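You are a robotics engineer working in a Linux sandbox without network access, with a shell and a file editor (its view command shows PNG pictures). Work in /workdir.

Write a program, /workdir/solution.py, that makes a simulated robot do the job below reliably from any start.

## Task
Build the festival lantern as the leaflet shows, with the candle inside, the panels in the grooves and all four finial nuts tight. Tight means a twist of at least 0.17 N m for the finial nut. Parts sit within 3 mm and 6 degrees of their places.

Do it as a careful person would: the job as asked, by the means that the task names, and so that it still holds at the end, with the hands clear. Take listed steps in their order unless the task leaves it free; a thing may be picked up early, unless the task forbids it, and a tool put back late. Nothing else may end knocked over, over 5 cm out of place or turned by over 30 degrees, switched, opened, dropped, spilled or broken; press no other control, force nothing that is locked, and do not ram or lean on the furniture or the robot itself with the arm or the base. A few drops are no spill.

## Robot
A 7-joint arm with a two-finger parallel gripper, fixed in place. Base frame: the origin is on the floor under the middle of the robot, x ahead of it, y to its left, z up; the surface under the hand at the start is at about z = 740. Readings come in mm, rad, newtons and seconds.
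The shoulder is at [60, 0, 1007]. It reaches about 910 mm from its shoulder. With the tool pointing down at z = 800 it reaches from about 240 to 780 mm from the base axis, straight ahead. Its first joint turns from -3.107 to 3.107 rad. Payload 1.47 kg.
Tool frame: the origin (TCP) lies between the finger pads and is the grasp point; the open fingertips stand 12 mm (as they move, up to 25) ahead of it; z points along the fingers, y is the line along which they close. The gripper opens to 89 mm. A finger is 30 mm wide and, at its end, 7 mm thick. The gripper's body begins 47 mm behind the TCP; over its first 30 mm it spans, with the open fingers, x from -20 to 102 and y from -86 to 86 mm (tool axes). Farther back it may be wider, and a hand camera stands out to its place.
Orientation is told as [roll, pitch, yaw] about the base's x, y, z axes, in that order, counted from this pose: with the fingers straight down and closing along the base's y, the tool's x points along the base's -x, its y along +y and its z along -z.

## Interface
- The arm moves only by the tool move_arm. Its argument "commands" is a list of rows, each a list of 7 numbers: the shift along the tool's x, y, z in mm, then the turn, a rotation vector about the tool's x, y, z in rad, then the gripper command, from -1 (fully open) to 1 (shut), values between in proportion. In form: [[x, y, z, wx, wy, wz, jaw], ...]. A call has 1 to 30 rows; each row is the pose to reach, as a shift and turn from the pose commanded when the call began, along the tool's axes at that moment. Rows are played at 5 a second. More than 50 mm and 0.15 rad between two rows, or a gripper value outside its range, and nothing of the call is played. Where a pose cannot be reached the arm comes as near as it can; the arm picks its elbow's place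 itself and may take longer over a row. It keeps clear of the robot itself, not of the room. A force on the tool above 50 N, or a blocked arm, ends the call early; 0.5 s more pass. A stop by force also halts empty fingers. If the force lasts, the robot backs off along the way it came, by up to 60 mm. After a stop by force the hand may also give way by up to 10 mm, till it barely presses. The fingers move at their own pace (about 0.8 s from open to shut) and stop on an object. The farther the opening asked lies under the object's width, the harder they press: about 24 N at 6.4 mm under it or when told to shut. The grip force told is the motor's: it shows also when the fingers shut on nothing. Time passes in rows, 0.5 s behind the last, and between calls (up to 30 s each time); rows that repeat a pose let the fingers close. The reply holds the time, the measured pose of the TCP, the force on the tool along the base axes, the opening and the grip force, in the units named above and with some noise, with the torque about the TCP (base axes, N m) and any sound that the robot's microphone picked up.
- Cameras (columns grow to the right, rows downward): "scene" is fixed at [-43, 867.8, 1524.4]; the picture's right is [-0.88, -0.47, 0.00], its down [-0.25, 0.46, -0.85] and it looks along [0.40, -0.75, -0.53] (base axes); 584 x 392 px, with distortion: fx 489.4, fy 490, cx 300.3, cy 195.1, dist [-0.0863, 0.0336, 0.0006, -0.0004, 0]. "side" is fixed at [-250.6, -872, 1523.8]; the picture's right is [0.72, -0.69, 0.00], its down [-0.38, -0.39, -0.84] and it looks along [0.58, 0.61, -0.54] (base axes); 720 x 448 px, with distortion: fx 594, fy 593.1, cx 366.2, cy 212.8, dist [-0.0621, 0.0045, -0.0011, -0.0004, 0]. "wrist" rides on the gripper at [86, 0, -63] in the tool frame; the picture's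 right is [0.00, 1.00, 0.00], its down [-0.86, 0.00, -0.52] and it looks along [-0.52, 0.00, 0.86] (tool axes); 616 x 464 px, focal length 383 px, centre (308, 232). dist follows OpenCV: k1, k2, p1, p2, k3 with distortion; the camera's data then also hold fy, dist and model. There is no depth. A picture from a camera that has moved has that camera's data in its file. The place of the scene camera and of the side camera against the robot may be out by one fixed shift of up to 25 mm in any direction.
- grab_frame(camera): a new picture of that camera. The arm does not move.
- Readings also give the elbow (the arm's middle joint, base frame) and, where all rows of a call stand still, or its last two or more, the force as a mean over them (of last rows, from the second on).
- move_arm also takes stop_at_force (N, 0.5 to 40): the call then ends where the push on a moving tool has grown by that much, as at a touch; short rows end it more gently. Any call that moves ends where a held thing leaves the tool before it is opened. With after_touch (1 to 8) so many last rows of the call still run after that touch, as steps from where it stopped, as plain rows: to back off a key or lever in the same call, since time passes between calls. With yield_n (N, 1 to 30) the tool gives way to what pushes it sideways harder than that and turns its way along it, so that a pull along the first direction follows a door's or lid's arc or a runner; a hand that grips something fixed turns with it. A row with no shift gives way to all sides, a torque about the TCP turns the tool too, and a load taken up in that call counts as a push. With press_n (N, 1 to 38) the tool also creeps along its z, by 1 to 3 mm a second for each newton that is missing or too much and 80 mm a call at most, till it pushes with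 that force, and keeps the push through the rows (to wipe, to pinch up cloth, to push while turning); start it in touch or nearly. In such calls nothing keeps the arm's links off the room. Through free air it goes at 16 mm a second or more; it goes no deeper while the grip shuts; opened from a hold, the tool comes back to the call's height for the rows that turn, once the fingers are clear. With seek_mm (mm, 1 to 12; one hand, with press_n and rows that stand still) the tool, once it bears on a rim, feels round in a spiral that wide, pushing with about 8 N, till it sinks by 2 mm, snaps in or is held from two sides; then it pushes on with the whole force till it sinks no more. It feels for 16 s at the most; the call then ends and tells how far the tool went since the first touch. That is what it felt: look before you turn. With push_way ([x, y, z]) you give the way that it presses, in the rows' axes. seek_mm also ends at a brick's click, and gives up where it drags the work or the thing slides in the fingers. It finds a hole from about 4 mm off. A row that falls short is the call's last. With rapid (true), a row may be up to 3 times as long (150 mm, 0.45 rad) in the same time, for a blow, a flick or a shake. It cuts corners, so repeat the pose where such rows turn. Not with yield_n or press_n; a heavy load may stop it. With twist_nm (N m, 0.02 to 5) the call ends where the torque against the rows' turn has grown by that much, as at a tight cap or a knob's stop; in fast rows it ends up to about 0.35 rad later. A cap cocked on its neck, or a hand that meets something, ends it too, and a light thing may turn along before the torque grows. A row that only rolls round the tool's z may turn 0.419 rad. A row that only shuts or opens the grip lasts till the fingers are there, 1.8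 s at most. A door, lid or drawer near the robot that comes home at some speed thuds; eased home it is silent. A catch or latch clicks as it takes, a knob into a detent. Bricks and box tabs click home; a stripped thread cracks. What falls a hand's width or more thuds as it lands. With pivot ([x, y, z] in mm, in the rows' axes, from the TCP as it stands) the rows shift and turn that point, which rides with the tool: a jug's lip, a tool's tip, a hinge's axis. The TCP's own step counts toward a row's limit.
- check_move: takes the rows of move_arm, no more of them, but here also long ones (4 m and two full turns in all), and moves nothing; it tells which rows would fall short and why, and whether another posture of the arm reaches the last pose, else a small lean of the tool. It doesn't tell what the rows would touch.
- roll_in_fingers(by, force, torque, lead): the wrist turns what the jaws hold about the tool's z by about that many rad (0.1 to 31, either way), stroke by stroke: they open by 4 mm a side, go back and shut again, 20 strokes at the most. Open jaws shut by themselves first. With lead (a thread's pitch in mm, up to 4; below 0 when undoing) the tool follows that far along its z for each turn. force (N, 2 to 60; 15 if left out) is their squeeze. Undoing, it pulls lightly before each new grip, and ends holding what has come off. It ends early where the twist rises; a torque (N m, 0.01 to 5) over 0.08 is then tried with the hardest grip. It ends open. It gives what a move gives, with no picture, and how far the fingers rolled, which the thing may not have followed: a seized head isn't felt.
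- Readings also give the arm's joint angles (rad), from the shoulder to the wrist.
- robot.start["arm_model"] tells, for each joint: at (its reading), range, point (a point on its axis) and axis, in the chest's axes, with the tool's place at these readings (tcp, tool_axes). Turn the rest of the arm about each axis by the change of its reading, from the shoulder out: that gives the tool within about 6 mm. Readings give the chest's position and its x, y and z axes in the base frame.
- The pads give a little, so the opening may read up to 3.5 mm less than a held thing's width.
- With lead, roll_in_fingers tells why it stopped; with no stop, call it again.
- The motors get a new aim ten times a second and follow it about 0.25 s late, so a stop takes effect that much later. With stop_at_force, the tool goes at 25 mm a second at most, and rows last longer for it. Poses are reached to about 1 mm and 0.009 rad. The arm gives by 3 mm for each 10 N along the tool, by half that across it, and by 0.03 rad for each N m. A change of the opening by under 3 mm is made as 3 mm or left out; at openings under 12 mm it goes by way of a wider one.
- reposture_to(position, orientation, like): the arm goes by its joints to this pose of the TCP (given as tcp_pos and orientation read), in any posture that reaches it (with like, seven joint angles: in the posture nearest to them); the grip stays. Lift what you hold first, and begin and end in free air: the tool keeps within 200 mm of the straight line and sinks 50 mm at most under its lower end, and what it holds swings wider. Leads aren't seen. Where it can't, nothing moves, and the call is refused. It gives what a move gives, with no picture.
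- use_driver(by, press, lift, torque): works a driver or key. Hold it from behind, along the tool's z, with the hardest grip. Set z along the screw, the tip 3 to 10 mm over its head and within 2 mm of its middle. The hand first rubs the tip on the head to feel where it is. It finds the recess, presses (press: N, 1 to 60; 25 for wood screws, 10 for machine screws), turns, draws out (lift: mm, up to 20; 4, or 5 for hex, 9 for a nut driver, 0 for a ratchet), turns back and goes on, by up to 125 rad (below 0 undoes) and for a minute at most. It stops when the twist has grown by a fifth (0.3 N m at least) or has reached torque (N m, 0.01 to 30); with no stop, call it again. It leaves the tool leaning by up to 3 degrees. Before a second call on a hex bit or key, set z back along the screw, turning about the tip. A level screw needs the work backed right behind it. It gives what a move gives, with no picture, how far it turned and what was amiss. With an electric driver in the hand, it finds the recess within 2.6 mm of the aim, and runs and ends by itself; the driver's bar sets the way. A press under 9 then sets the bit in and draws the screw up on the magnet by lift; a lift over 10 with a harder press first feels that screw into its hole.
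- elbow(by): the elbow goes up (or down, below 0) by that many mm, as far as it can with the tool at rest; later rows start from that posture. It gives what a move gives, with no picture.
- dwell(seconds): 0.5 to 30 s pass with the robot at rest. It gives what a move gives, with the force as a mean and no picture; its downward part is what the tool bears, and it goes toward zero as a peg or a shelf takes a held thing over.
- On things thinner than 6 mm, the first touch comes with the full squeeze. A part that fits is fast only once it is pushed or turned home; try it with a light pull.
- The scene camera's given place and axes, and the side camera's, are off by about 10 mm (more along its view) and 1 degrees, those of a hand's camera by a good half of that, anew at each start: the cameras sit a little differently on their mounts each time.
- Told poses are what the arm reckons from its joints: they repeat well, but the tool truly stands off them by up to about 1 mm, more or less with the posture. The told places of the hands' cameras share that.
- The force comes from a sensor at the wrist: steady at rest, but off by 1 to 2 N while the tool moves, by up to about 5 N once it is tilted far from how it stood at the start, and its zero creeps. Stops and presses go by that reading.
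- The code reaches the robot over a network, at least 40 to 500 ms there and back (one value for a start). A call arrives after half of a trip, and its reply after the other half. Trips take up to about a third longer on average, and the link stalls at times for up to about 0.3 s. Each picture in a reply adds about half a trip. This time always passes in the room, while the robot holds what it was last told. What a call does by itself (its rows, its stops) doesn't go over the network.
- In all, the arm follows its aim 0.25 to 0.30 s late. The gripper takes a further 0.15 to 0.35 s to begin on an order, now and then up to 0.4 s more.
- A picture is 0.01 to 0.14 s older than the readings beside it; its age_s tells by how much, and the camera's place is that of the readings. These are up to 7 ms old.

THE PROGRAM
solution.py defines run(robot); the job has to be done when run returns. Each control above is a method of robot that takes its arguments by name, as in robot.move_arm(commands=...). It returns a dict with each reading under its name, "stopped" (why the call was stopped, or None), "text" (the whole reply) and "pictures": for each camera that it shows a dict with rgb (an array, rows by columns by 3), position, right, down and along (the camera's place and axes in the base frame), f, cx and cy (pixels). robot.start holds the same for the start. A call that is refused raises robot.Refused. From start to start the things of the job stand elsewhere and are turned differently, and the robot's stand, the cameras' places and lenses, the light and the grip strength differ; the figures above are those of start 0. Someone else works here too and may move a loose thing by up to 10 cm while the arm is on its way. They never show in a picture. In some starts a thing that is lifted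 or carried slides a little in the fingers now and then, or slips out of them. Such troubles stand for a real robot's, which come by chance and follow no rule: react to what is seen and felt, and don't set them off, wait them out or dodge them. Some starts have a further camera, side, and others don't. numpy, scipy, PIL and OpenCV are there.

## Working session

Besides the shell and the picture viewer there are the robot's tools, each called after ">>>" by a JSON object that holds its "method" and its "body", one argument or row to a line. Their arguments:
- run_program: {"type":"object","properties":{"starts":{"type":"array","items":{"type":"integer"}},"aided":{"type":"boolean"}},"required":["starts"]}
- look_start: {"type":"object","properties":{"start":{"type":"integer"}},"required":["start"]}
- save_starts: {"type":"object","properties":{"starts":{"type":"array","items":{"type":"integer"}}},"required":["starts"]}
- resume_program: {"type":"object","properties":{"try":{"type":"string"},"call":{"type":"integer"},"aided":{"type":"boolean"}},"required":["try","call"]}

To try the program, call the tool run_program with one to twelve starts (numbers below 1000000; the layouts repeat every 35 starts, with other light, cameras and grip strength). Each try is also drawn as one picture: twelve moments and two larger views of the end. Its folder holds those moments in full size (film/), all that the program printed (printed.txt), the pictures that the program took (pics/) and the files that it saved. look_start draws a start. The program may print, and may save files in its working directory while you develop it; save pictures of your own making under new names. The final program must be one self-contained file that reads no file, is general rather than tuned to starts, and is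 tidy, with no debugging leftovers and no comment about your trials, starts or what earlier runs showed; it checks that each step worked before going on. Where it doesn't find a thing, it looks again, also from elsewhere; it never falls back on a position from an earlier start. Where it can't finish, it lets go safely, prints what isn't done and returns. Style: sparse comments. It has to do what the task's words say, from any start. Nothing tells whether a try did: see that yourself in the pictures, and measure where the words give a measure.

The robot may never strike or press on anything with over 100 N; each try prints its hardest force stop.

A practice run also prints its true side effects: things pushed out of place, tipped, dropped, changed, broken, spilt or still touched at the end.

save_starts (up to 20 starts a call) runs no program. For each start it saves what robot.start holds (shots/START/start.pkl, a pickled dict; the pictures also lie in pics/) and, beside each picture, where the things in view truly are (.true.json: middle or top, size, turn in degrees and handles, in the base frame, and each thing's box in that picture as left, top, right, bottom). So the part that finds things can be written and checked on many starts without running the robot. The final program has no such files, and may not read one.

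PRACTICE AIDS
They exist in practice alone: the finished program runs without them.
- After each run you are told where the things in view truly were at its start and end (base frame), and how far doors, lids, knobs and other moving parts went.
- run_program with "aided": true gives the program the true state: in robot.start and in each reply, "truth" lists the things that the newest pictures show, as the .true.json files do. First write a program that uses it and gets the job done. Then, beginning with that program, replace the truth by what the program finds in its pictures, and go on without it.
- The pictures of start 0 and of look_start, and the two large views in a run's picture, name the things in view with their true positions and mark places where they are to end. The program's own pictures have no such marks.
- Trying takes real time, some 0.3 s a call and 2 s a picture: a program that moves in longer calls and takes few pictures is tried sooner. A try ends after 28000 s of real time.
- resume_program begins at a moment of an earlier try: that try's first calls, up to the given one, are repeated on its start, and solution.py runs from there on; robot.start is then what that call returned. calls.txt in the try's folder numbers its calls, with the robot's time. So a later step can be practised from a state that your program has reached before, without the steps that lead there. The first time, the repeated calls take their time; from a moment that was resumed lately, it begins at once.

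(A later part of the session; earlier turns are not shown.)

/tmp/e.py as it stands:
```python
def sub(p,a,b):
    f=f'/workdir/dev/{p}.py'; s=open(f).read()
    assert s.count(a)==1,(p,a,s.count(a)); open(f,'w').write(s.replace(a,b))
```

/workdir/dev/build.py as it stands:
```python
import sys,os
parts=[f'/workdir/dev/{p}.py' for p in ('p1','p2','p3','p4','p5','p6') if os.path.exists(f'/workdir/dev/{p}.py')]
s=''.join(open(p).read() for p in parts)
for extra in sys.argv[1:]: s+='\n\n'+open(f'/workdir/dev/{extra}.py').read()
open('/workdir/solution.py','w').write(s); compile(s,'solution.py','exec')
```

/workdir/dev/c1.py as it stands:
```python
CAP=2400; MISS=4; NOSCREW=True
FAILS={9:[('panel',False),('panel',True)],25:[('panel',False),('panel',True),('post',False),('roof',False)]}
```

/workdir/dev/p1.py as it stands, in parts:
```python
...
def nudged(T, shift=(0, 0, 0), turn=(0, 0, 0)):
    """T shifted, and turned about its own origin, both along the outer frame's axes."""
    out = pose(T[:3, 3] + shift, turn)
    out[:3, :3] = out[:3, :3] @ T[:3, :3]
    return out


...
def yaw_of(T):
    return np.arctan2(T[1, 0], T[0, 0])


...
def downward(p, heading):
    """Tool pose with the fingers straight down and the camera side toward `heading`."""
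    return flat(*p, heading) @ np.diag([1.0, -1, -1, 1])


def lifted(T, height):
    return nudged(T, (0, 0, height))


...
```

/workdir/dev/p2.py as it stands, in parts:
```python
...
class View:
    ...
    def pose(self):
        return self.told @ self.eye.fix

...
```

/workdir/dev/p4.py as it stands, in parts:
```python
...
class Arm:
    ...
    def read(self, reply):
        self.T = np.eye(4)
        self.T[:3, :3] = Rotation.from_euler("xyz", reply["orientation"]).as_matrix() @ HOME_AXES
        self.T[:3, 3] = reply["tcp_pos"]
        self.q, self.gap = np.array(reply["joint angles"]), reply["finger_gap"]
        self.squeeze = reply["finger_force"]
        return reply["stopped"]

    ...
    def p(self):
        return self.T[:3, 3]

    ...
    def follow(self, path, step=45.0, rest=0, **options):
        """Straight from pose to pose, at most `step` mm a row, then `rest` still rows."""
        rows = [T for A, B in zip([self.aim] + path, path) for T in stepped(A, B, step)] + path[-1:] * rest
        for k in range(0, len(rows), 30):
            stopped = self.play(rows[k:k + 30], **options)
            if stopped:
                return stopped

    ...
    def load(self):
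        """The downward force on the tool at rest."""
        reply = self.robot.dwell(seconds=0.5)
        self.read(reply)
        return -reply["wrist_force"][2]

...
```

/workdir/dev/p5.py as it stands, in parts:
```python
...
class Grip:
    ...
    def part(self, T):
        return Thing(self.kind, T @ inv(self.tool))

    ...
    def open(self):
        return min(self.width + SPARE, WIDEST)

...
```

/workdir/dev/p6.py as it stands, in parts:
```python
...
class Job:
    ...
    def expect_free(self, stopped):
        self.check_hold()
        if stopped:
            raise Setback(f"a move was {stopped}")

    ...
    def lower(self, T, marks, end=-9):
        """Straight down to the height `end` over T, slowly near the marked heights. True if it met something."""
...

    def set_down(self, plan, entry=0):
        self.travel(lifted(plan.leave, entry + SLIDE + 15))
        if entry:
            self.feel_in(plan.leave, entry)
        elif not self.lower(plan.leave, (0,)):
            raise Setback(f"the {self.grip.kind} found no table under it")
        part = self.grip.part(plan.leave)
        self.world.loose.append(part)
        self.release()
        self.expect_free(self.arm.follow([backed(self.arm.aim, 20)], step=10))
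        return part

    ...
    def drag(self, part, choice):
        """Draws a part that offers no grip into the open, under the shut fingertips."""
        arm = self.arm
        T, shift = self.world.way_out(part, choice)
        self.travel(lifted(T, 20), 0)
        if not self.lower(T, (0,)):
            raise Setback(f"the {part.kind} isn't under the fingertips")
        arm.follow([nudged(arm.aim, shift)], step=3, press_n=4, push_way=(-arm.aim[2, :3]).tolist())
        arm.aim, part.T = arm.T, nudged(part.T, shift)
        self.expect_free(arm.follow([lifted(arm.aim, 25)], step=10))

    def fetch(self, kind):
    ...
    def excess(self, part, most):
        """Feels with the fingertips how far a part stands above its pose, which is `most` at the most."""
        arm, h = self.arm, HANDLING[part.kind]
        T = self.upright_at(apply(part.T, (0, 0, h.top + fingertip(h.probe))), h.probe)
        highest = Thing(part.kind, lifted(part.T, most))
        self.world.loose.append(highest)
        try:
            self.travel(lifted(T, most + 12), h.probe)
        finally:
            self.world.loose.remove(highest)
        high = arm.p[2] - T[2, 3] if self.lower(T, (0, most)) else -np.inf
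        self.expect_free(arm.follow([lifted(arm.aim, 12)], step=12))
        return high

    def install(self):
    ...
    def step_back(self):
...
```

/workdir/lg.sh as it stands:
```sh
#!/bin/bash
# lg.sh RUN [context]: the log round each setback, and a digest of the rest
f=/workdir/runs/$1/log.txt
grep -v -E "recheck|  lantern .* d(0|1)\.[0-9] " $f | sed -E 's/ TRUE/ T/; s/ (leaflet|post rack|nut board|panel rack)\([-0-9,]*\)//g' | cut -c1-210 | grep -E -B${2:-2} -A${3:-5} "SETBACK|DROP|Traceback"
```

>>> {"method": "resume_program", "body": {
  "try": "049_start9",
  "call": 608,
  "aided": true
}}

```text
start 9: the program ran to its end; ended at 1090 s after 14 calls; force stops 0; side effects: none; picture: runs/050_start9/film.png
truly, at the start (base frame, mm): lantern base middle [550.0, 464.0, 810.0], turned -72.0 degrees; electric candle middle [357.0, 364.0, 774.0], turned 21.0 degrees; lantern roof middle [402.0, 643.0, 767.0], turned -172.0 degrees; grooved post middle [256.0, 562.0, 802.0], turned -70.0 degrees; grooved post middle [280.0, 496.0, 802.0], turned 20.0 degrees; grooved post middle [190.0, 538.0, 802.0], turned 110.0 degrees; grooved post middle [214.0, 472.0, 802.0], turned -160.0 degrees; lantern panel middle [599.0, 282.0, 799.0], turned -55.0 degrees; lantern panel middle [640.0, 311.0, 799.0], turned -55.0 degrees; lantern panel middle [680.0, 340.0, 799.0], turned -55.0 degrees; lantern panel middle [721.0, 369.0, 799.0], turned -55.0 degrees; finial nut middle [462.0, 277.0, 752.0], turned 56.0 degrees; finial nut middle [569.0, 97.0, 752.0], turned -35.0 degrees; finial nut middle [743.0, 180.0, 752.0], turned 165.0 degrees; finial nut middle [793.0, 270.0, 752.0], turned -26.0 degrees; post holder middle [235.0, 517.0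, 755.0], turned -70.0 degrees
truly, at the end (base frame, mm): lantern base middle [490.0, 415.0, 810.0], turned -72.0 degrees; electric candle middle [490.0, 415.0, 796.0], turned -37.0 degrees; lantern roof middle [402.0, 643.0, 767.0], turned -172.0 degrees; grooved post middle [430.0, 447.0, 812.0], turned -72.0 degrees; grooved post middle [521.0, 476.0, 812.0], turned -161.0 degrees; grooved post middle [458.0, 355.0, 812.0], turned 16.0 degrees; grooved post middle [550.0, 384.0, 812.0], turned 108.0 degrees; lantern panel middle [535.0, 430.0, 814.0], turned 107.0 degrees; lantern panel middle [475.0, 461.0, 814.0], turned 17.0 degrees; lantern panel middle [444.0, 401.0, 814.0], turned 107.0 degrees; lantern panel middle [505.0, 370.0, 814.0], turned -162.0 degrees; finial nut middle [460.0, 278.0, 752.0], turned 65.0 degrees; finial nut middle [569.0, 97.0, 752.0], turned -35.0 degrees; finial nut middle [743.0, 180.0, 752.0], turned 165.0 degrees; finial nut middle [793.0, 270.0, 752.0], turned -26.0 degrees; panel holder middle [515.0, 249.0, 763.0], turned -15.0 degrees
time_s: 1079.5
tcp_pos: [504.8, 370.6, 885.6]
orientation: [-0.002, 0.002, -2.831]
wrist_force: [-0.1, -1.3, 1.4]
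wrist_torque: [0.17, 0.02, 0.0]
finger_gap: 0.0
finger_force: 22.5
joint angles: [0.691, 0.438, 0.003, 1.698, -0.002, 1.004, 0.386]
elbow: [192.1, 110.1, 1250.0]
joints allow a turn about the tool's z of: [3.142, -4.014]
chest position: [-0.1, 0.0, 1006.9]
chest axes: [[1.0, 0.0, 0.0], [0.0, 1.0, 0.0], [0.0, 0.0, 1.0]]
stopped in row 5: the force on the tool changed by as much as was asked; the commanded pose now lies on the row's line, as far along as the tool got
start [504.8 370.6 885.6] 0.0 -1.0 [([535.0, 430.0, 814.0], 107.0, 0), ([475.0, 461.0, 814.0], 17.0, 0), ([444.0, 401.0, 814.0], 107.0, 0), ([505.0, 370.0, 814.0], -162.0, 180)]
12 [504.4 369.9 897.6] 0.0 0.1 [([535.0, 430.0, 814.0], 107.0, 0), ([475.0, 461.0, 814.0], 17.0, 0), ([444.0, 401.0, 814.0], 107.0, 0), ([505.0, 370.0, 814.0], -162.0, 180)]
40 [505.  370.3 926. ] 0.0 -0.1 [([535.0, 430.0, 814.0], 107.0, 0), ([475.0, 461.0, 814.0], 17.0, 0), ([444.0, 401.0, 814.0], 107.0, 0), ([505.0, 370.0, 814.0], -162.0, 180)]
100 [505.  370.1 985.8] 0.0 -0.1 [([535.0, 430.0, 814.0], 107.0, 0), ([475.0, 461.0, 814.0], 17.0, 0), ([444.0, 401.0, 814.0], 107.0, 0), ([505.0, 370.0, 814.0], -162.0, 180)]
150 [ 504.9  370.2 1035.4] 0.0 -0.1 [([535.0, 430.0, 814.0], 107.0, 0), ([475.0, 461.0, 814.0], 17.0, 0), ([444.0, 401.0, 814.0], 107.0, 0), ([505.0, 370.0, 814.0], -162.0, 180)]
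```

```bash
cd /workdir && cat > dev/x13.py <<'E'
def run(robot):
    import pickle
    s0=pickle.load(open('/workdir/shots/9/start.pkl','rb'))
    if 'tcp_pos' not in robot.start: robot.start.update(robot.dwell(seconds=0.5))
    for k in ('arm_model','chest position'): robot.start.setdefault(k,s0[k])
    J=Job(robot); A=J.arm; A.jaw=1.0
    T0=downward([504.8,370.6,885.2],yaw_of(A.T))
    A.follow([lifted(T0,12)],step=12)
    for d in (0,0.3,0.6,0.9,1.2,-0.3,-0.6,-0.9):
        T=T0@pose((0,d,0))
        A.follow([lifted(T,22)],step=12); J.lower(T,(0,)); z=A.p[2]; g=A.gap
        A.follow([lifted(A.aim,12)],step=12)
        r=robot.grab_frame(camera='wrist')
        P=[(q['centre'],q['yaw'],q['tilt']) for q in r['truth'] if 'lantern panel' in q['name']][-1]
        print(d,z,g,A.gap,A.squeeze,P)
        if P[0][2]>816: break
    J.step_back()
    r=robot.grab_frame(camera='wrist'); print([(q['centre'],q['yaw'],q['tilt']) for q in r['truth'] if 'lantern panel' in q['name']][-1])
E
python3 dev/build.py x13
```

```text
(no output)
```

>>> {"method": "resume_program", "body": {
  "try": "049_start9",
  "call": 608,
  "aided": true
}}

```text
start 9: the program ran to its end; ended at 1091 s after 8 calls; force stops 0; side effects: none; picture: runs/051_start9/film.png
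truly, at the start (base frame, mm): lantern base middle [550.0, 464.0, 810.0], turned -72.0 degrees; electric candle middle [357.0, 364.0, 774.0], turned 21.0 degrees; lantern roof middle [402.0, 643.0, 767.0], turned -172.0 degrees; grooved post middle [256.0, 562.0, 802.0], turned -70.0 degrees; grooved post middle [280.0, 496.0, 802.0], turned 20.0 degrees; grooved post middle [190.0, 538.0, 802.0], turned 110.0 degrees; grooved post middle [214.0, 472.0, 802.0], turned -160.0 degrees; lantern panel middle [599.0, 282.0, 799.0], turned -55.0 degrees; lantern panel middle [640.0, 311.0, 799.0], turned -55.0 degrees; lantern panel middle [680.0, 340.0, 799.0], turned -55.0 degrees; lantern panel middle [721.0, 369.0, 799.0], turned -55.0 degrees; finial nut middle [462.0, 277.0, 752.0], turned 56.0 degrees; finial nut middle [569.0, 97.0, 752.0], turned -35.0 degrees; finial nut middle [743.0, 180.0, 752.0], turned 165.0 degrees; finial nut middle [793.0, 270.0, 752.0], turned -26.0 degrees; post holder middle [235.0, 517.0, 755.0], turned -70.0 degrees
truly, at the end (base frame, mm): lantern base middle [490.0, 415.0, 810.0], turned -72.0 degrees; electric candle middle [490.0, 415.0, 796.0], turned -37.0 degrees; lantern roof middle [402.0, 643.0, 767.0], turned -172.0 degrees; grooved post middle [430.0, 447.0, 812.0], turned -72.0 degrees; grooved post middle [521.0, 476.0, 812.0], turned -161.0 degrees; grooved post middle [458.0, 355.0, 812.0], turned 17.0 degrees; grooved post middle [550.0, 384.0, 812.0], turned 107.0 degrees; lantern panel middle [535.0, 430.0, 814.0], turned 108.0 degrees; lantern panel middle [475.0, 461.0, 814.0], turned 17.0 degrees; lantern panel middle [444.0, 402.0, 814.0], turned 107.0 degrees; lantern panel middle [504.0, 370.0,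 814.0], turned -162.0 degrees; finial nut middle [460.0, 278.0, 752.0], turned 65.0 degrees; finial nut middle [569.0, 97.0, 752.0], turned -35.0 degrees; finial nut middle [743.0, 180.0, 752.0], turned 165.0 degrees; finial nut middle [793.0, 270.0, 752.0], turned -26.0 degrees; panel holder middle [515.0, 249.0, 763.0], turned -15.0 degrees
0 885.2 0.0 0.0 21.9 ([504.0, 370.0, 826.0], -162.0, 180)
([504.0, 370.0, 814.0], -162.0, 180)
```

```bash
cd /workdir && python3 - <<'E'
import sys; sys.path.insert(0,'/tmp')
from e import sub
sub('p6','''        self.expect_free(arm.follow([lifted(arm.aim, 12)], step=12))
        return high
''','''        self.lift_off()
        return high
''')
sub('p6','''nudged(part.T, shift)
        self.expect_free(arm.follow([lifted(arm.aim, 25)], step=10))
''','''nudged(part.T, shift)
        self.lift_off()
''')
sub('p6','''    def set_down(self, plan, entry=0):
''','''    def lift_off(self):
        """Takes the fingertips off a part. They open first, since an edge can wedge between them."""
        self.arm.open(self.arm.gap + 14)
        self.expect_free(self.arm.follow([lifted(self.arm.aim, 20)], step=10))

    def set_down(self, plan, entry=0):
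''')
s=open('dev/x13.py').read().replace("        A.follow([lifted(A.aim,12)],step=12)\n","        J.lift_off()\n").replace("        A.follow([lifted(T,22)],step=12); J.lower","        A.follow([lifted(T,22)],step=12); A.open(0); J.lower").replace("(0,0.3,0.6,0.9,1.2,-0.3,-0.6,-0.9)","(0,0,0.3,0.6,-0.3,-0.6,0)")
open('dev/x13.py','w').write(s)
E
python3 dev/build.py x13
```

```text
(no output)
```

>>> {"method": "resume_program", "body": {
  "try": "049_start9",
  "call": 608,
  "aided": true
}}

```text
start 9: the program ran to its end; ended at 1145 s after 45 calls; force stops 0; side effects: none; picture: runs/052_start9/film.png
truly, at the start (base frame, mm): lantern base middle [550.0, 464.0, 810.0], turned -72.0 degrees; electric candle middle [357.0, 364.0, 774.0], turned 21.0 degrees; lantern roof middle [402.0, 643.0, 767.0], turned -172.0 degrees; grooved post middle [256.0, 562.0, 802.0], turned -70.0 degrees; grooved post middle [280.0, 496.0, 802.0], turned 20.0 degrees; grooved post middle [190.0, 538.0, 802.0], turned 110.0 degrees; grooved post middle [214.0, 472.0, 802.0], turned -160.0 degrees; lantern panel middle [599.0, 282.0, 799.0], turned -55.0 degrees; lantern panel middle [640.0, 311.0, 799.0], turned -55.0 degrees; lantern panel middle [680.0, 340.0, 799.0], turned -55.0 degrees; lantern panel middle [721.0, 369.0, 799.0], turned -55.0 degrees; finial nut middle [462.0, 277.0, 752.0], turned 56.0 degrees; finial nut middle [569.0, 97.0, 752.0], turned -35.0 degrees; finial nut middle [743.0, 180.0, 752.0], turned 165.0 degrees; finial nut middle [793.0, 270.0, 752.0], turned -26.0 degrees; post holder middle [235.0, 517.0, 755.0], turned -70.0 degrees
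truly, at the end (base frame, mm): lantern base middle [490.0, 415.0, 810.0], turned -72.0 degrees; electric candle middle [490.0, 415.0, 796.0], turned -37.0 degrees; lantern roof middle [402.0, 643.0, 767.0], turned -172.0 degrees; grooved post middle [430.0, 447.0, 812.0], turned -72.0 degrees; grooved post middle [521.0, 476.0, 812.0], turned -161.0 degrees; grooved post middle [459.0, 355.0, 812.0], turned 17.0 degrees; grooved post middle [550.0, 384.0, 812.0], turned 108.0 degrees; lantern panel middle [535.0, 430.0, 814.0], turned 108.0 degrees; lantern panel middle [475.0, 461.0, 814.0], turned 17.0 degrees; lantern panel middle [444.0, 401.0, 814.0], turned 107.0 degrees; lantern panel middle [505.0, 370.0, 814.0], turned -162.0 degrees; finial nut middle [460.0, 278.0, 752.0], turned 65.0 degrees; finial nut middle [569.0, 97.0, 752.0], turned -35.0 degrees; finial nut middle [743.0, 180.0, 752.0], turned 165.0 degrees; finial nut middle [793.0, 270.0, 752.0], turned -26.0 degrees; panel holder middle [515.0, 249.0, 763.0], turned -15.0 degrees
0 885.6 0.0 13.9 0.2 ([505.0, 370.0, 814.0], -162.0, 180)
0 885.9 0.0 13.9 0.0 ([505.0, 370.0, 814.0], -162.0, 180)
0.3 885.3 0.0 13.9 0.0 ([505.0, 370.0, 814.0], -162.0, 180)
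0.6 885.3 0.0 13.9 0.0 ([505.0, 370.0, 814.0], -162.0, 180)
-0.3 885.5 0.0 13.9 0.1 ([505.0, 370.0, 814.0], -162.0, 180)
-0.6 886.1 0.0 13.9 0.0 ([505.0, 370.0, 814.0], -162.0, 180)
0 885.5 0.0 13.9 0.0 ([505.0, 370.0, 814.0], -162.0, 180)
([505.0, 370.0, 814.0], -162.0, 180)
```

```bash
cd /workdir && echo "CAP=3000; MISS=5; NOSCREW=True" > dev/c1.py && python3 dev/build.py dbg c1 && mkdir -p dev/old/p052 && cp dev/p?.py dev/old/p052/
```

```text
(no output)
```

>>> {"method": "run_program", "body": {
  "starts": [70,71,72,73,74,75,76,77],
  "aided": true
}}

```text
start 70: the program ran to its end; ended at 799 s after 376 calls; force stops 0; side effects: none; picture: runs/053_start70/film.png
truly, at the start (base frame, mm): lantern base middle [532.0, -158.0, 810.0], turned -65.0 degrees; electric candle middle [382.0, -18.0, 774.0], turned -77.0 degrees; lantern roof middle [608.0, 43.0, 767.0], turned 6.0 degrees; grooved post middle [402.0, 249.0, 802.0], turned -53.0 degrees; grooved post middle [444.0, 192.0, 802.0], turned 37.0 degrees; grooved post middle [346.0, 207.0, 802.0], turned 127.0 degrees; grooved post middle [388.0, 151.0, 802.0], turned -143.0 degrees; lantern panel middle [416.0, -360.0, 799.0], turned -92.0 degrees; lantern panel middle [466.0, -362.0, 799.0], turned -92.0 degrees; lantern panel middle [516.0, -364.0, 799.0], turned -92.0 degrees; lantern panel middle [566.0, -365.0, 799.0], turned -92.0 degrees; finial nut middle [381.0, -240.0, 752.0], turned -67.0 degrees; finial nut middle [302.0, -323.0, 752.0], turned 16.0 degrees; finial nut middle [323.0, -380.0, 752.0], turned 130.0 degrees; finial nut middle [334.0, -259.0, 752.0], turned 106.0 degrees; post holder middle [395.0, 200.0, 755.0], turned -53.0 degrees
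truly, at the end (base frame, mm): lantern base middle [532.0, -158.0, 810.0], turned -65.0 degrees; electric candle middle [532.0, -159.0, 796.0], turned -53.0 degrees; lantern roof middle [531.0, -159.0, 889.0], turned 25.0 degrees; grooved post middle [596.0, -182.0, 812.0], turned 115.0 degrees; grooved post middle [468.0, -136.0, 812.0], turned -66.0 degrees; grooved post middle [508.0, -222.0, 812.0], turned 25.0 degrees; grooved post middle [555.0, -95.0, 812.0], turned -154.0 degrees; lantern panel middle [576.0, -138.0, 814.0], turned -65.0 degrees; lantern panel middle [552.0, -202.0, 814.0], turned 25.0 degrees; lantern panel middle [488.0, -179.0, 814.0], turned -65.0 degrees; lantern panel middle [512.0, -115.0, 814.0], turned 25.0 degrees; finial nut middle [468.0, -135.0, 886.0], turned -58.0 degrees; finial nut middle [555.0, -95.0, 886.0], turned 116.0 degrees; finial nut middle [509.0, -222.0, 886.0], turned 113.0 degrees; finial nut middle [596.0, -182.0, 886.0], turned 101.0 degrees; panel holder middle [486.0, -363.0, 753.0], turned -92.0 degrees
END {'candle': 1, 'post': 4, 'panel': 4, 'roof': 1, 'nut': 4} tight 4 799s real 848s cpu 40

start 71: the program ran to its end; ended at 832 s after 412 calls; force stops 0; side effects: none; picture: runs/053_start71/film.png
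truly, at the start (base frame, mm): lantern base middle [611.0, 446.0, 810.0], turned -116.0 degrees; electric candle middle [509.0, 282.0, 774.0], turned 59.0 degrees; lantern roof middle [462.0, 635.0, 767.0], turned -32.0 degrees; grooved post middle [280.0, 569.0, 802.0], turned -39.0 degrees; grooved post middle [335.0, 525.0, 802.0], turned 51.0 degrees; grooved post middle [236.0, 515.0, 802.0], turned 141.0 degrees; grooved post middle [291.0, 471.0, 802.0], turned -129.0 degrees; lantern panel middle [669.0, 172.0, 799.0], turned -17.0 degrees; lantern panel middle [684.0, 220.0, 799.0], turned -17.0 degrees; lantern panel middle [698.0, 268.0, 799.0], turned -17.0 degrees; lantern panel middle [712.0, 316.0, 799.0], turned -17.0 degrees; finial nut middle [783.0, 30.0, 750.0], turned 114.0 degrees; finial nut middle [515.0, 132.0, 752.0], turned -101.0 degrees; finial nut middle [755.0, 13.0, 752.0], turned 3.0 degrees; finial nut middle [611.0, 69.0, 752.0], turned -72.0 degrees
truly, at the end (base frame, mm): lantern base middle [504.0, 410.0, 810.0], turned -116.0 degrees; electric candle middle [504.0, 410.0, 796.0], turned 78.0 degrees; lantern roof middle [504.0, 410.0, 889.0], turned -26.0 degrees; grooved post middle [440.0, 388.0, 812.0], turned -25.0 degrees; grooved post middle [482.0, 474.0, 812.0], turned -116.0 degrees; grooved post middle [526.0, 346.0, 812.0], turned 64.0 degrees; grooved post middle [568.0, 433.0, 812.0], turned 154.0 degrees; lantern panel middle [525.0, 454.0, 814.0], turned -26.0 degrees; lantern panel middle [483.0, 367.0, 814.0], turned -26.0 degrees; lantern panel middle [547.0, 390.0, 814.0], turned 64.0 degrees; lantern panel middle [461.0, 432.0, 814.0], turned 64.0 degrees; finial nut middle [526.0, 346.0, 886.0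], turned -179.0 degrees; finial nut middle [439.0, 388.0, 886.0], turned -66.0 degrees; finial nut middle [481.0, 474.0, 886.0], turned 52.0 degrees; finial nut middle [568.0, 432.0, 886.0], turned -38.0 degrees; panel holder middle [690.0, 241.0, 753.0], turned -16.0 degrees
END {'candle': 1, 'post': 4, 'panel': 4, 'roof': 1, 'nut': 4} tight 4 831s real 863s cpu 44

start 72: the program ran to its end; ended at 816 s after 424 calls; force stops 0; side effects: none; picture: runs/053_start72/film.png
truly, at the start (base frame, mm): lantern base middle [438.0, 445.0, 810.0], turned -80.0 degrees; electric candle middle [208.0, 477.0, 774.0], turned -89.0 degrees; lantern roof middle [452.0, 748.0, 767.0], turned 167.0 degrees; grooved post middle [189.0, 659.0, 802.0], turned -55.0 degrees; grooved post middle [228.0, 601.0, 802.0], turned 35.0 degrees; grooved post middle [131.0, 619.0, 802.0], turned 125.0 degrees; grooved post middle [171.0, 562.0, 802.0], turned -145.0 degrees; lantern panel middle [500.0, 268.0, 799.0], turned -58.0 degrees; lantern panel middle [542.0, 294.0, 799.0], turned -58.0 degrees; lantern panel middle [584.0, 321.0, 799.0], turned -58.0 degrees; lantern panel middle [627.0, 348.0, 799.0], turned -58.0 degrees; finial nut middle [569.0, 154.0, 752.0], turned 121.0 degrees; finial nut middle [623.0, 84.0, 750.0], turned 125.0 degrees; finial nut middle [803.0, 202.0, 752.0], turned 168.0 degrees; finial nut middle [672.0, 240.0, 752.0], turned -47.0 degrees; panel holder middle [564.0, 308.0, 753.0], turned -58.0 degrees
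truly, at the end (base frame, mm): lantern base middle [438.0, 445.0, 810.0], turned -80.0 degrees; electric candle middle [439.0, 445.0, 796.0], turned -139.0 degrees; lantern roof middle [438.0, 445.0, 889.0], turned 100.0 degrees; grooved post middle [383.0, 484.0, 812.0], turned -80.0 degrees; grooved post middle [478.0, 500.0, 812.0], turned -170.0 degrees; grooved post middle [399.0, 390.0, 812.0], turned 10.0 degrees; grooved post middle [494.0, 405.0, 812.0], turned 100.0 degrees; lantern panel middle [486.0, 453.0, 814.0], turned 99.0 degrees; lantern panel middle [430.0, 493.0, 814.0], turned 10.0 degrees; lantern panel middle [391.0, 437.0, 814.0], turned 99.0 degrees; lantern panel middle [446.0, 398.0, 814.0], turned 9.0 degrees; finial nut middle [478.0, 500.0, 886.0], turned 160.0 degrees; finial nut middle [399.0, 390.0, 886.0], turned -168.0 degrees; finial nut middle [383.0, 484.0, 886.0], turned -124.0 degrees; finial nut middle [494.0, 406.0, 886.0], turned -8.0 degrees; post holder middle [179.0, 610.0, 755.0], turned -56.0 degrees
END {'candle': 1, 'post': 4, 'panel': 4, 'roof': 1, 'nut': 4} tight 4 816s real 884s cpu 47

start 73: the program ran to its end; ended at 940 s after 479 calls; force stops 0; side effects: none; picture: runs/053_start73/film.png
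truly, at the start (base frame, mm): lantern base middle [419.0, -97.0, 810.0], turned -10.0 degrees; electric candle middle [387.0, 305.0, 774.0], turned -108.0 degrees; lantern roof middle [546.0, 196.0, 767.0], turned 35.0 degrees; grooved post middle [377.0, 139.0, 802.0], turned -93.0 degrees; grooved post middle [374.0, 69.0, 802.0], turned -3.0 degrees; grooved post middle [307.0, 142.0, 802.0], turned 87.0 degrees; grooved post middle [304.0, 73.0, 802.0], turned 177.0 degrees; lantern panel middle [435.0, -299.0, 799.0], turned -85.0 degrees; lantern panel middle [484.0, -295.0, 799.0], turned -85.0 degrees; lantern panel middle [534.0, -290.0, 799.0], turned -85.0 degrees; lantern panel middle [584.0, -286.0, 799.0], turned -85.0 degrees; finial nut middle [519.0, -486.0, 752.0], turned -99.0 degrees; finial nut middle [576.0, -169.0, 752.0], turned -134.0 degrees; finial nut middle [346.0, -470.0, 752.0], turned -75.0 degrees; finial nut middle [310.0, -308.0, 752.0], turned 18.0 degrees; panel holder middle [510.0, -293.0, 753.0], turned -85.0 degrees
truly, at the end (base frame, mm): lantern base middle [419.0, -97.0, 810.0], turned -10.0 degrees; electric candle middle [419.0, -96.0, 796.0], turned -163.0 degrees; lantern roof middle [419.0, -97.0, 889.0], turned -10.0 degrees; grooved post middle [363.0, -136.0, 812.0], turned -11.0 degrees; grooved post middle [380.0, -41.0, 812.0], turned -101.0 degrees; grooved post middle [458.0, -152.0, 812.0], turned 80.0 degrees; grooved post middle [474.0, -58.0, 812.0], turned 171.0 degrees; lantern panel middle [466.0, -105.0, 814.0], turned -100.0 degrees; lantern panel middle [372.0, -89.0, 814.0], turned -100.0 degrees; lantern panel middle [411.0, -144.0, 814.0], turned -10.0 degrees; lantern panel middle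 [427.0, -49.0, 814.0], turned -10.0 degrees; finial nut middle [363.0, -136.0, 886.0], turned 12.0 degrees; finial nut middle [474.0, -57.0, 886.0], turned -80.0 degrees; finial nut middle [379.0, -41.0, 886.0], turned -39.0 degrees; finial nut middle [458.0, -152.0, 886.0], turned 39.0 degrees; panel holder middle [508.0, -293.0, 753.0], turned -85.0 degrees
Setback: the post has left the fingers
Setback: the fingers didn't get the nut
END {'candle': 1, 'post': 4, 'panel': 4, 'roof': 1, 'nut': 4} tight 4 940s real 946s cpu 60

start 74: the program ran to its end; ended at 763 s after 388 calls; force stops 0; side effects: none; picture: runs/053_start74/film.png
truly, at the start (base frame, mm): lantern base middle [404.0, 454.0, 810.0], turned -63.0 degrees; electric candle middle [314.0, 255.0, 774.0], turned -164.0 degrees; lantern roof middle [353.0, 684.0, 767.0], turned 151.0 degrees; grooved post middle [149.0, 518.0, 802.0], turned -55.0 degrees; grooved post middle [189.0, 460.0, 802.0], turned 35.0 degrees; grooved post middle [92.0, 477.0, 802.0], turned 125.0 degrees; grooved post middle [132.0, 420.0, 802.0], turned -145.0 degrees; lantern panel middle [482.0, 209.0, 799.0], turned -31.0 degrees; lantern panel middle [508.0, 251.0, 799.0], turned -31.0 degrees; lantern panel middle [534.0, 294.0, 799.0], turned -31.0 degrees; lantern panel middle [560.0, 337.0, 799.0], turned -31.0 degrees; finial nut middle [433.0, 121.0, 752.0], turned -162.0 degrees; finial nut middle [569.0, 84.0, 764.0], turned -96.0 degrees; finial nut middle [319.0, 162.0, 752.0], turned 132.0 degrees; finial nut middle [694.0, 232.0, 752.0], turned 170.0 degrees; post holder middle [140.0, 469.0, 755.0], turned -55.0 degrees
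truly, at the end (base frame, mm): lantern base middle [404.0, 454.0, 810.0], turned -63.0 degrees; electric candle middle [404.0, 454.0, 796.0], turned 177.0 degrees; lantern roof middle [405.0, 455.0, 889.0], turned 116.0 degrees; grooved post middle [340.0, 475.0, 812.0], turned -63.0 degrees; grooved post middle [383.0, 390.0, 812.0], turned 26.0 degrees; grooved post middle [426.0, 519.0, 812.0], turned -154.0 degrees; grooved post middle [469.0, 433.0, 812.0], turned 116.0 degrees; lantern panel middle [447.0, 476.0, 814.0], turned 117.0 degrees; lantern panel middle [383.0, 497.0, 814.0], turned 27.0 degrees; lantern panel middle [362.0, 433.0, 814.0], turned 116.0 degrees; lantern panel middle [425.0, 411.0, 814.0], turned 27.0 degrees; finial nut middle [383.0, 390.0, 886.0], turned -120.0 degrees; finial nut middle [469.0, 433.0, 886.0], turned -95.0 degrees; finial nut middle [426.0, 518.0, 886.0], turned 160.0 degrees; finial nut middle [340.0, 475.0, 886.0], turned 167.0 degrees; post holder middle [140.0, 469.0, 755.0], turned -55.0 degrees
END {'candle': 1, 'post': 4, 'panel': 4, 'roof': 1, 'nut': 4} tight 4 763s real 817s cpu 40

start 75: the program ran to its end; ended at 778 s after 380 calls; force stops 0; side effects: none; picture: runs/053_start75/film.png
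truly, at the start (base frame, mm): lantern base middle [454.0, 382.0, 810.0], turned -61.0 degrees; electric candle middle [290.0, 236.0, 774.0], turned 152.0 degrees; lantern roof middle [331.0, 527.0, 767.0], turned -136.0 degrees; grooved post middle [174.0, 520.0, 802.0], turned -52.0 degrees; grooved post middle [217.0, 465.0, 802.0], turned 38.0 degrees; grooved post middle [118.0, 477.0, 802.0], turned 128.0 degrees; grooved post middle [161.0, 422.0, 802.0], turned -142.0 degrees; lantern panel middle [548.0, 104.0, 799.0], turned -38.0 degrees; lantern panel middle [579.0, 143.0, 799.0], turned -38.0 degrees; lantern panel middle [609.0, 183.0, 799.0], turned -38.0 degrees; lantern panel middle [640.0, 222.0, 799.0], turned -38.0 degrees; finial nut middle [713.0, 312.0, 752.0], turned -51.0 degrees; finial nut middle [365.0, 239.0, 752.0], turned 51.0 degrees; finial nut middle [778.0, 144.0, 752.0], turned -14.0 degrees; finial nut middle [621.0, 364.0, 752.0], turned 86.0 degrees; post holder middle [168.0, 471.0, 755.0], turned -52.0 degrees
truly, at the end (base frame, mm): lantern base middle [454.0, 381.0, 810.0], turned -61.0 degrees; electric candle middle [454.0, 382.0, 796.0], turned 136.0 degrees; lantern roof middle [455.0, 382.0, 889.0], turned -151.0 degrees; grooved post middle [389.0, 400.0, 812.0], turned -61.0 degrees; grooved post middle [436.0, 316.0, 812.0], turned 29.0 degrees; grooved post middle [520.0, 363.0, 812.0], turned 119.0 degrees; grooved post middle [473.0, 447.0, 812.0], turned -151.0 degrees; lantern panel middle [496.0, 405.0, 814.0], turned 119.0 degrees; lantern panel middle [413.0, 358.0, 814.0], turned 119.0 degrees; lantern panel middle [431.0, 424.0, 814.0], turned 29.0 degrees; lantern panel middle [478.0, 340.0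, 814.0], turned 29.0 degrees; finial nut middle [389.0, 400.0, 886.0], turned -95.0 degrees; finial nut middle [472.0, 447.0, 886.0], turned 94.0 degrees; finial nut middle [519.0, 363.0, 886.0], turned 0.0 degrees; finial nut middle [436.0, 316.0, 886.0], turned 159.0 degrees; leaflet middle [645.0, 591.0, 873.0], turned -51.0 degrees
END {'candle': 1, 'post': 4, 'panel': 4, 'roof': 1, 'nut': 4} tight 4 778s real 801s cpu 41

start 76: the program ran to its end; ended at 820 s after 392 calls; force stops 0; side effects: none; picture: runs/053_start76/film.png
truly, at the start (base frame, mm): lantern base middle [381.0, 290.0, 810.0], turned 59.0 degrees; electric candle middle [299.0, 378.0, 774.0], turned -40.0 degrees; lantern roof middle [334.0, 569.0, 767.0], turned -113.0 degrees; grooved post middle [129.0, 572.0, 802.0], turned -59.0 degrees; grooved post middle [165.0, 512.0, 802.0], turned 31.0 degrees; grooved post middle [69.0, 536.0, 802.0], turned 121.0 degrees; grooved post middle [104.0, 476.0, 802.0], turned -149.0 degrees; lantern panel middle [428.0, 105.0, 799.0], turned -42.0 degrees; lantern panel middle [461.0, 142.0, 799.0], turned -42.0 degrees; lantern panel middle [495.0, 179.0, 799.0], turned -42.0 degrees; lantern panel middle [528.0, 216.0, 799.0], turned -42.0 degrees; finial nut middle [581.0, 60.0, 754.0], turned -96.0 degrees; finial nut middle [612.0, 387.0, 752.0], turned 49.0 degrees; finial nut middle [555.0, 424.0, 752.0], turned 137.0 degrees; finial nut middle [636.0, -1.0, 752.0], turned 89.0 degrees; panel holder middle [479.0, 161.0, 753.0], turned -42.0 degrees
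truly, at the end (base frame, mm): lantern base middle [381.0, 290.0, 810.0], turned 59.0 degrees; electric candle middle [381.0, 290.0, 796.0], turned 3.0 degrees; lantern roof middle [380.0, 291.0, 889.0], turned -121.0 degrees; grooved post middle [315.0, 274.0, 812.0], turned -31.0 degrees; grooved post middle [365.0, 356.0, 812.0], turned -121.0 degrees; grooved post middle [397.0, 224.0, 812.0], turned 59.0 degrees; grooved post middle [447.0, 306.0, 812.0], turned 149.0 degrees; lantern panel middle [405.0, 331.0, 814.0], turned -32.0 degrees; lantern panel middle [356.0, 249.0, 814.0], turned -31.0 degrees; lantern panel middle [422.0, 265.0, 814.0], turned 59.0 degrees; lantern panel middle [340.0, 315.0, 814.0], turned 58.0 degrees; finial nut middle [315.0, 274.0, 886.0], turned -13.0 degrees; finial nut middle [396.0, 224.0, 886.0], turned 122.0 degrees; finial nut middle [365.0, 356.0, 886.0], turned -165.0 degrees; finial nut middle [446.0, 306.0, 886.0], turned 132.0 degrees; panel holder middle [478.0, 160.0, 753.0], turned -42.0 degrees
END {'candle': 1, 'post': 4, 'panel': 4, 'roof': 1, 'nut': 4} tight 4 820s real 838s cpu 41

start 77: the program ran to its end; ended at 1028 s after 532 calls; force stops 0; side effects: none; picture: runs/053_start77/film.png
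truly, at the start (base frame, mm): lantern base middle [448.0, 401.0, 810.0], turned 56.0 degrees; electric candle middle [255.0, 368.0, 774.0], turned 68.0 degrees; lantern roof middle [311.0, 574.0, 767.0], turned 39.0 degrees; grooved post middle [154.0, 535.0, 802.0], turned -65.0 degrees; grooved post middle [183.0, 472.0, 802.0], turned 25.0 degrees; grooved post middle [91.0, 506.0, 802.0], turned 115.0 degrees; grooved post middle [120.0, 442.0, 802.0], turned -155.0 degrees; lantern panel middle [518.0, 239.0, 799.0], turned -52.0 degrees; lantern panel middle [557.0, 270.0, 799.0], turned -52.0 degrees; lantern panel middle [596.0, 301.0, 799.0], turned -52.0 degrees; lantern panel middle [635.0, 332.0, 799.0], turned -52.0 degrees; finial nut middle [757.0, 182.0, 752.0], turned 108.0 degrees; finial nut middle [716.0, 99.0, 752.0], turned -40.0 degrees; finial nut middle [350.0, 267.0, 752.0], turned 179.0 degrees; finial nut middle [621.0, 180.0, 752.0], turned 177.0 degrees; panel holder middle [577.0, 286.0, 753.0], turned -52.0 degrees
truly, at the end (base frame, mm): lantern base middle [448.0, 401.0, 810.0], turned 56.0 degrees; electric candle middle [448.0, 401.0, 796.0], turned 64.0 degrees; lantern roof middle [449.0, 401.0, 889.0], turned 56.0 degrees; grooved post middle [381.0, 388.0, 812.0], turned -33.0 degrees; grooved post middle [435.0, 468.0, 812.0], turned -124.0 degrees; grooved post middle [461.0, 334.0, 812.0], turned 57.0 degrees; grooved post middle [515.0, 414.0, 812.0], turned 146.0 degrees; lantern panel middle [475.0, 440.0, 814.0], turned -34.0 degrees; lantern panel middle [421.0, 361.0, 814.0], turned -34.0 degrees; lantern panel middle [488.0, 375.0, 814.0], turned 56.0 degrees; lantern panel middle [408.0, 428.0, 814.0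], turned 56.0 degrees; finial nut middle [435.0, 467.0, 886.0], turned 158.0 degrees; finial nut middle [461.0, 334.0, 886.0], turned 133.0 degrees; finial nut middle [515.0, 414.0, 886.0], turned -141.0 degrees; finial nut middle [381.0, 388.0, 886.0], turned -96.0 degrees; leaflet middle [672.0, 524.0, 873.0], turned -43.0 degrees
Setback: the panel has left the fingers
Setback: the nut has left the fingers
Setback: the nut has left the fingers
END {'candle': 1, 'post': 4, 'panel': 4, 'roof': 1, 'nut': 4} tight 4 1028s real 1028s cpu 63
```

```bash
cd /workdir; ./lg.sh 053_start73 3 6; echo ------; ./lg.sh 053_start77 1 6; grep -c -E "SHORT|sound" runs/053*/log.txt; grep -h -E "^\[.*\] in " runs/053*/log.txt | grep -v "offset \[ *-*0\. *-*0\. *-*0\.\]" | cut -c1-100
```

```text
[215s c104]   lower True high 0.4 [ 458.8 -152.5  887.3] [0.  0.1 1.3] gap 11.6
[218s c106] excess 0.4
[229s c114] examine 25 post (374.1,69.3,752.0 y-4.0 t0) [374.1  69.3 802. ] T [374.0, 69.0, 802.0] y-3.0 t0
[246s c123] !! SETBACK in take the post has left the fingers (373.8,69.1,858.9 y-3.9 t180) gap 34.8
[289s c158]   locate 37 post None  
[289s c158] survey 37 base (418.9,-96.9,740.0 y80.2 t0) roof(545,195) post(373,67) post(379,137) panel(584,-286) panel(534,-291) panel(484,-297) panel(434,-302) nut(518,-483) nut(575,-168) nut(311,-306) nut(347
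[310s c164] examine 39 post (374.0,69.6,752.0 y-2.9 t0) [374.   69.6 802. ] T [374.0, 70.0, 802.0] y-2.0 t0
[326s c172] take post (374.0,69.6,834.0 y87.1 t180) leave (379.8,-41.4,844.0 y-9.8 t180) early 0 gap 20.0 grip 28.1
[345s c178]   lower True high 0.0 [379.8 -41.3 844. ] [ 0.1 -0.2  1.2] gap 20.0
[345s c178] in 0.0 offset [0. 0. 0.] bias [0. 0. 0.]
--
[709s c360]   lower True high -0.2 [ 458.2 -152.6  901.5] [ 0.7 -0.6  0.3] gap 24.0
[709s c360] in -0.2 offset [0. 0. 0.] bias [0. 0. 0.]
[723s c369] examine 73 nut (575.9,-169.5,740.1 y0.0 t0) [ 575.9 -169.5  752.1] T [576.0, -169.0, 752.0] y-134.0 t0
[741s c376] !! SETBACK in take the fingers didn't get the nut (576.0,-169.6,768.4 y-15.2 t180) gap 42.4
[790s c411] survey 85 base (418.9,-96.9,740.0 y80.2 t0) nut(518,-483) nut(554,-96) nut(347,-468)
[807s c417] examine 87 nut (553.5,-96.1,740.3 y0.0 t0) [553.5 -96.1 752.3] T [553.0, -96.0, 752.0] y-130.0 t0
[828s c426] take nut (554.3,-96.4,770.0 y-15.0 t170) leave (475.1,-57.2,903.4 y35.2 t170) early 0 gap 24.0 grip 16.0
[839s c431]   lower True high 0.9 [475.2 -57.3 904.3] [ 0.5 -0.7 -0.2] gap 24.0
[839s c431] in 0.9 offset [0. 0. 0.] bias [0. 0. 0.]
[854s c440] examine 91 nut (345.6,-470.5,740.1 y0.0 t0) [ 345.6 -470.5  752.1] T [346.0, -470.0, 752.0] y-75.0 t0
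------
[443s c220] stop: stopped in row 5: the held thing left the tool; the commanded pose is now the measured one
[445s c221] !! SETBACK in travel the panel has left the fingers (584.1,311.4,875.4 y-39.3 t180) gap 18.0
[491s c256]   locate 53 panel None  
[491s c256] survey 53 base (447.8,401.1,740.0 y55.8 t0) roof(311,573) panel(634,331) panel(595,300) nut(353,267) nut(620,180) nut(755,183) nut(713,102)
[510s c262] examine 55 panel (588.3,304.8,752.0 y128.4 t0) [588.3 304.8 799. ] T [589.0, 305.0, 799.0] y-51.0 t3
[527s c271] take panel (588.3,304.8,831.5 y-51.6 t180) leave (487.4,374.0,846.5 y55.8 t180) early 0 gap 2.8 grip 22.1
[535s c273]   drift [-0.27, 0.01, 0.33, 0.0, -0.11, 0.0, 0.08] [182.1, 77.3, 1266.9]
[548s c277]   lower True high 0.1 [488.3 374.4 846.6] [ 0.2 -0.7  0. ] gap 2.8
--
[789s c396] stop: stopped in row 17: the held thing left the tool; the commanded pose is now the measured one
[791s c397] !! SETBACK in travel the nut has left the fingers (536.6,396.5,960.1 y55.7 t180) gap 38.8
[838s c431] survey 89 base (447.8,401.1,740.0 y55.8 t0) nut(566,366) nut(755,183)
[855s c437] examine 91 nut (566.8,367.0,740.1 y0.0 t0) [566.8 367.  752.1] T [568.0, 366.0, 752.0] y34.0 t0
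[875s c446] take nut (568.2,365.6,771.2 y-45.0 t160) leave (461.5,336.0,904.8 y55.8 t160) early 0 gap 23.6 grip 19.2
[890s c451]   lower True high 0.6 [461.3 335.7 905.4] [ 1.4 -0.3  0.1] gap 23.2
[890s c451] in 0.6 offset [0. 0. 0.] bias [0. 0. 0.]
[907s c461] examine 95 nut (756.9,182.0,739.6 y0.0 t0) [756.9 182.  751.6] T [757.0, 182.0, 752.0] y108.0 t0
[927s c471] stop: stopped in row 4: the held thing left the tool; the commanded pose is now the measured one
[928s c472] !! SETBACK in take the nut has left the fingers (755.8,181.7,794.1 y15.2 t170) gap 38.8
[972s c507] survey 107 base (447.8,401.1,740.0 y55.8 t0) nut(755,183)
[990s c514] examine 109 nut (756.5,181.8,740.4 y0.0 t0) [756.5 181.8 752.4] T [757.0, 182.0, 752.0] y109.0 t0
[1010s c524] take nut (755.6,181.6,770.1 y15.0 t170) leave (434.6,467.0,903.4 y55.8 t170) early 0 gap 23.9 grip 25.0
[1022s c529]   lower True high 0.7 [434.7 466.9 904.1] [ 1.  -0.9 -0.4] gap 23.2
[1022s c529] in 0.7 offset [0. 0. 0.] bias [0. 0. 0.]
runs/053_start70/log.txt:0
runs/053_start71/log.txt:0
runs/053_start72/log.txt:0
runs/053_start73/log.txt:0
runs/053_start74/log.txt:0
runs/053_start75/log.txt:0
runs/053_start76/log.txt:0
runs/053_start77/log.txt:0
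[170s c82] in 0.1 offset [-0.7 -1.1  0. ] bias [0. 0. 0.]
```

```bash
cd /workdir && for f in runs/0[2-5]*/printed.txt; do grep -H -E "moved|isn't where|didn't get" $f | sed 's#runs/##; s#/printed.txt##'; done | sort | uniq -c | cut -c1-120
```

```text
      1 021_start9:Setback: the fingers didn't get the panel
      1 021_start9:Setback: the panel isn't where it was
      1 022_start0:Setback: the roof has moved
      1 022_start4:Setback: the fingers didn't get the nut
      1 022_start9:Refused: it found no way there; nothing moved
      8 022_start9:Setback: it found no way there; nothing moved
      1 023_start12:Setback: the fingers didn't get the panel
      1 023_start12:Setback: the panel has moved
      2 023_start12:Setback: the post isn't where it was
      1 023_start3:Setback: the panel has moved
      1 025_start14:Setback: the candle has moved
      1 025_start14:Setback: the panel isn't where it was
      1 027_start9:Setback: the roof has moved
      1 028_start41:Setback: the fingers didn't get the nut
      1 028_start43:Setback: the nut has moved
      1 029_start66:Setback: the nut has moved
      1 030_start55:Setback: the fingers didn't get the candle
      1 041_start65:Setback: the nut has moved
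      1 041_start67:Setback: the post has moved
      1 043_start1000:Setback: the fingers didn't get the candle
      1 043_start1011:Setback: the candle has moved
      1 043_start1022:Setback: the candle has moved
      2 043_start1033:Setback: the nut isn't where it was
      1 046_start25:Setback: the nut has moved
      1 053_start73:Setback: the fingers didn't get the nut
```

```bash
cd /workdir && python3 dev/build.py && awk 'length>120' solution.py; python3 -m pyflakes solution.py 2>&1 | head; wc -l solution.py
```

```text
python3.13: No module named pyflakes
1887 solution.py
```

```bash
cd /workdir && python3 - <<'E'
import ast,re,collections
src=open('solution.py').read(); t=ast.parse(src)
names=collections.Counter(re.findall(r'[A-Za-z_]\w*',src))
defs=[n.name for n in ast.walk(t) if isinstance(n,(ast.FunctionDef,ast.ClassDef))]
defs+=[x.id for n in t.body if isinstance(n,ast.Assign) for tg in n.targets for x in ast.walk(tg) if isinstance(x,ast.Name)]
print('unused',[d for d in defs if names[d]<2])
for f in ast.walk(t):
    if isinstance(f,ast.FunctionDef):
        st={x.id for x in ast.walk(f) if isinstance(x,ast.Name) and isinstance(x.ctx,ast.Store)}|{a.arg for a in f.args.args}
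        ld={x.id for x in ast.walk(f) if isinstance(x,ast.Name) and isinstance(x.ctx,ast.Load)}
        if st-ld-{'_','self'}: print(f.name,st-ld-{'_','self'})
E
cp solution.py dev/old/clean_B.py
```

```text
unused ['run']
```

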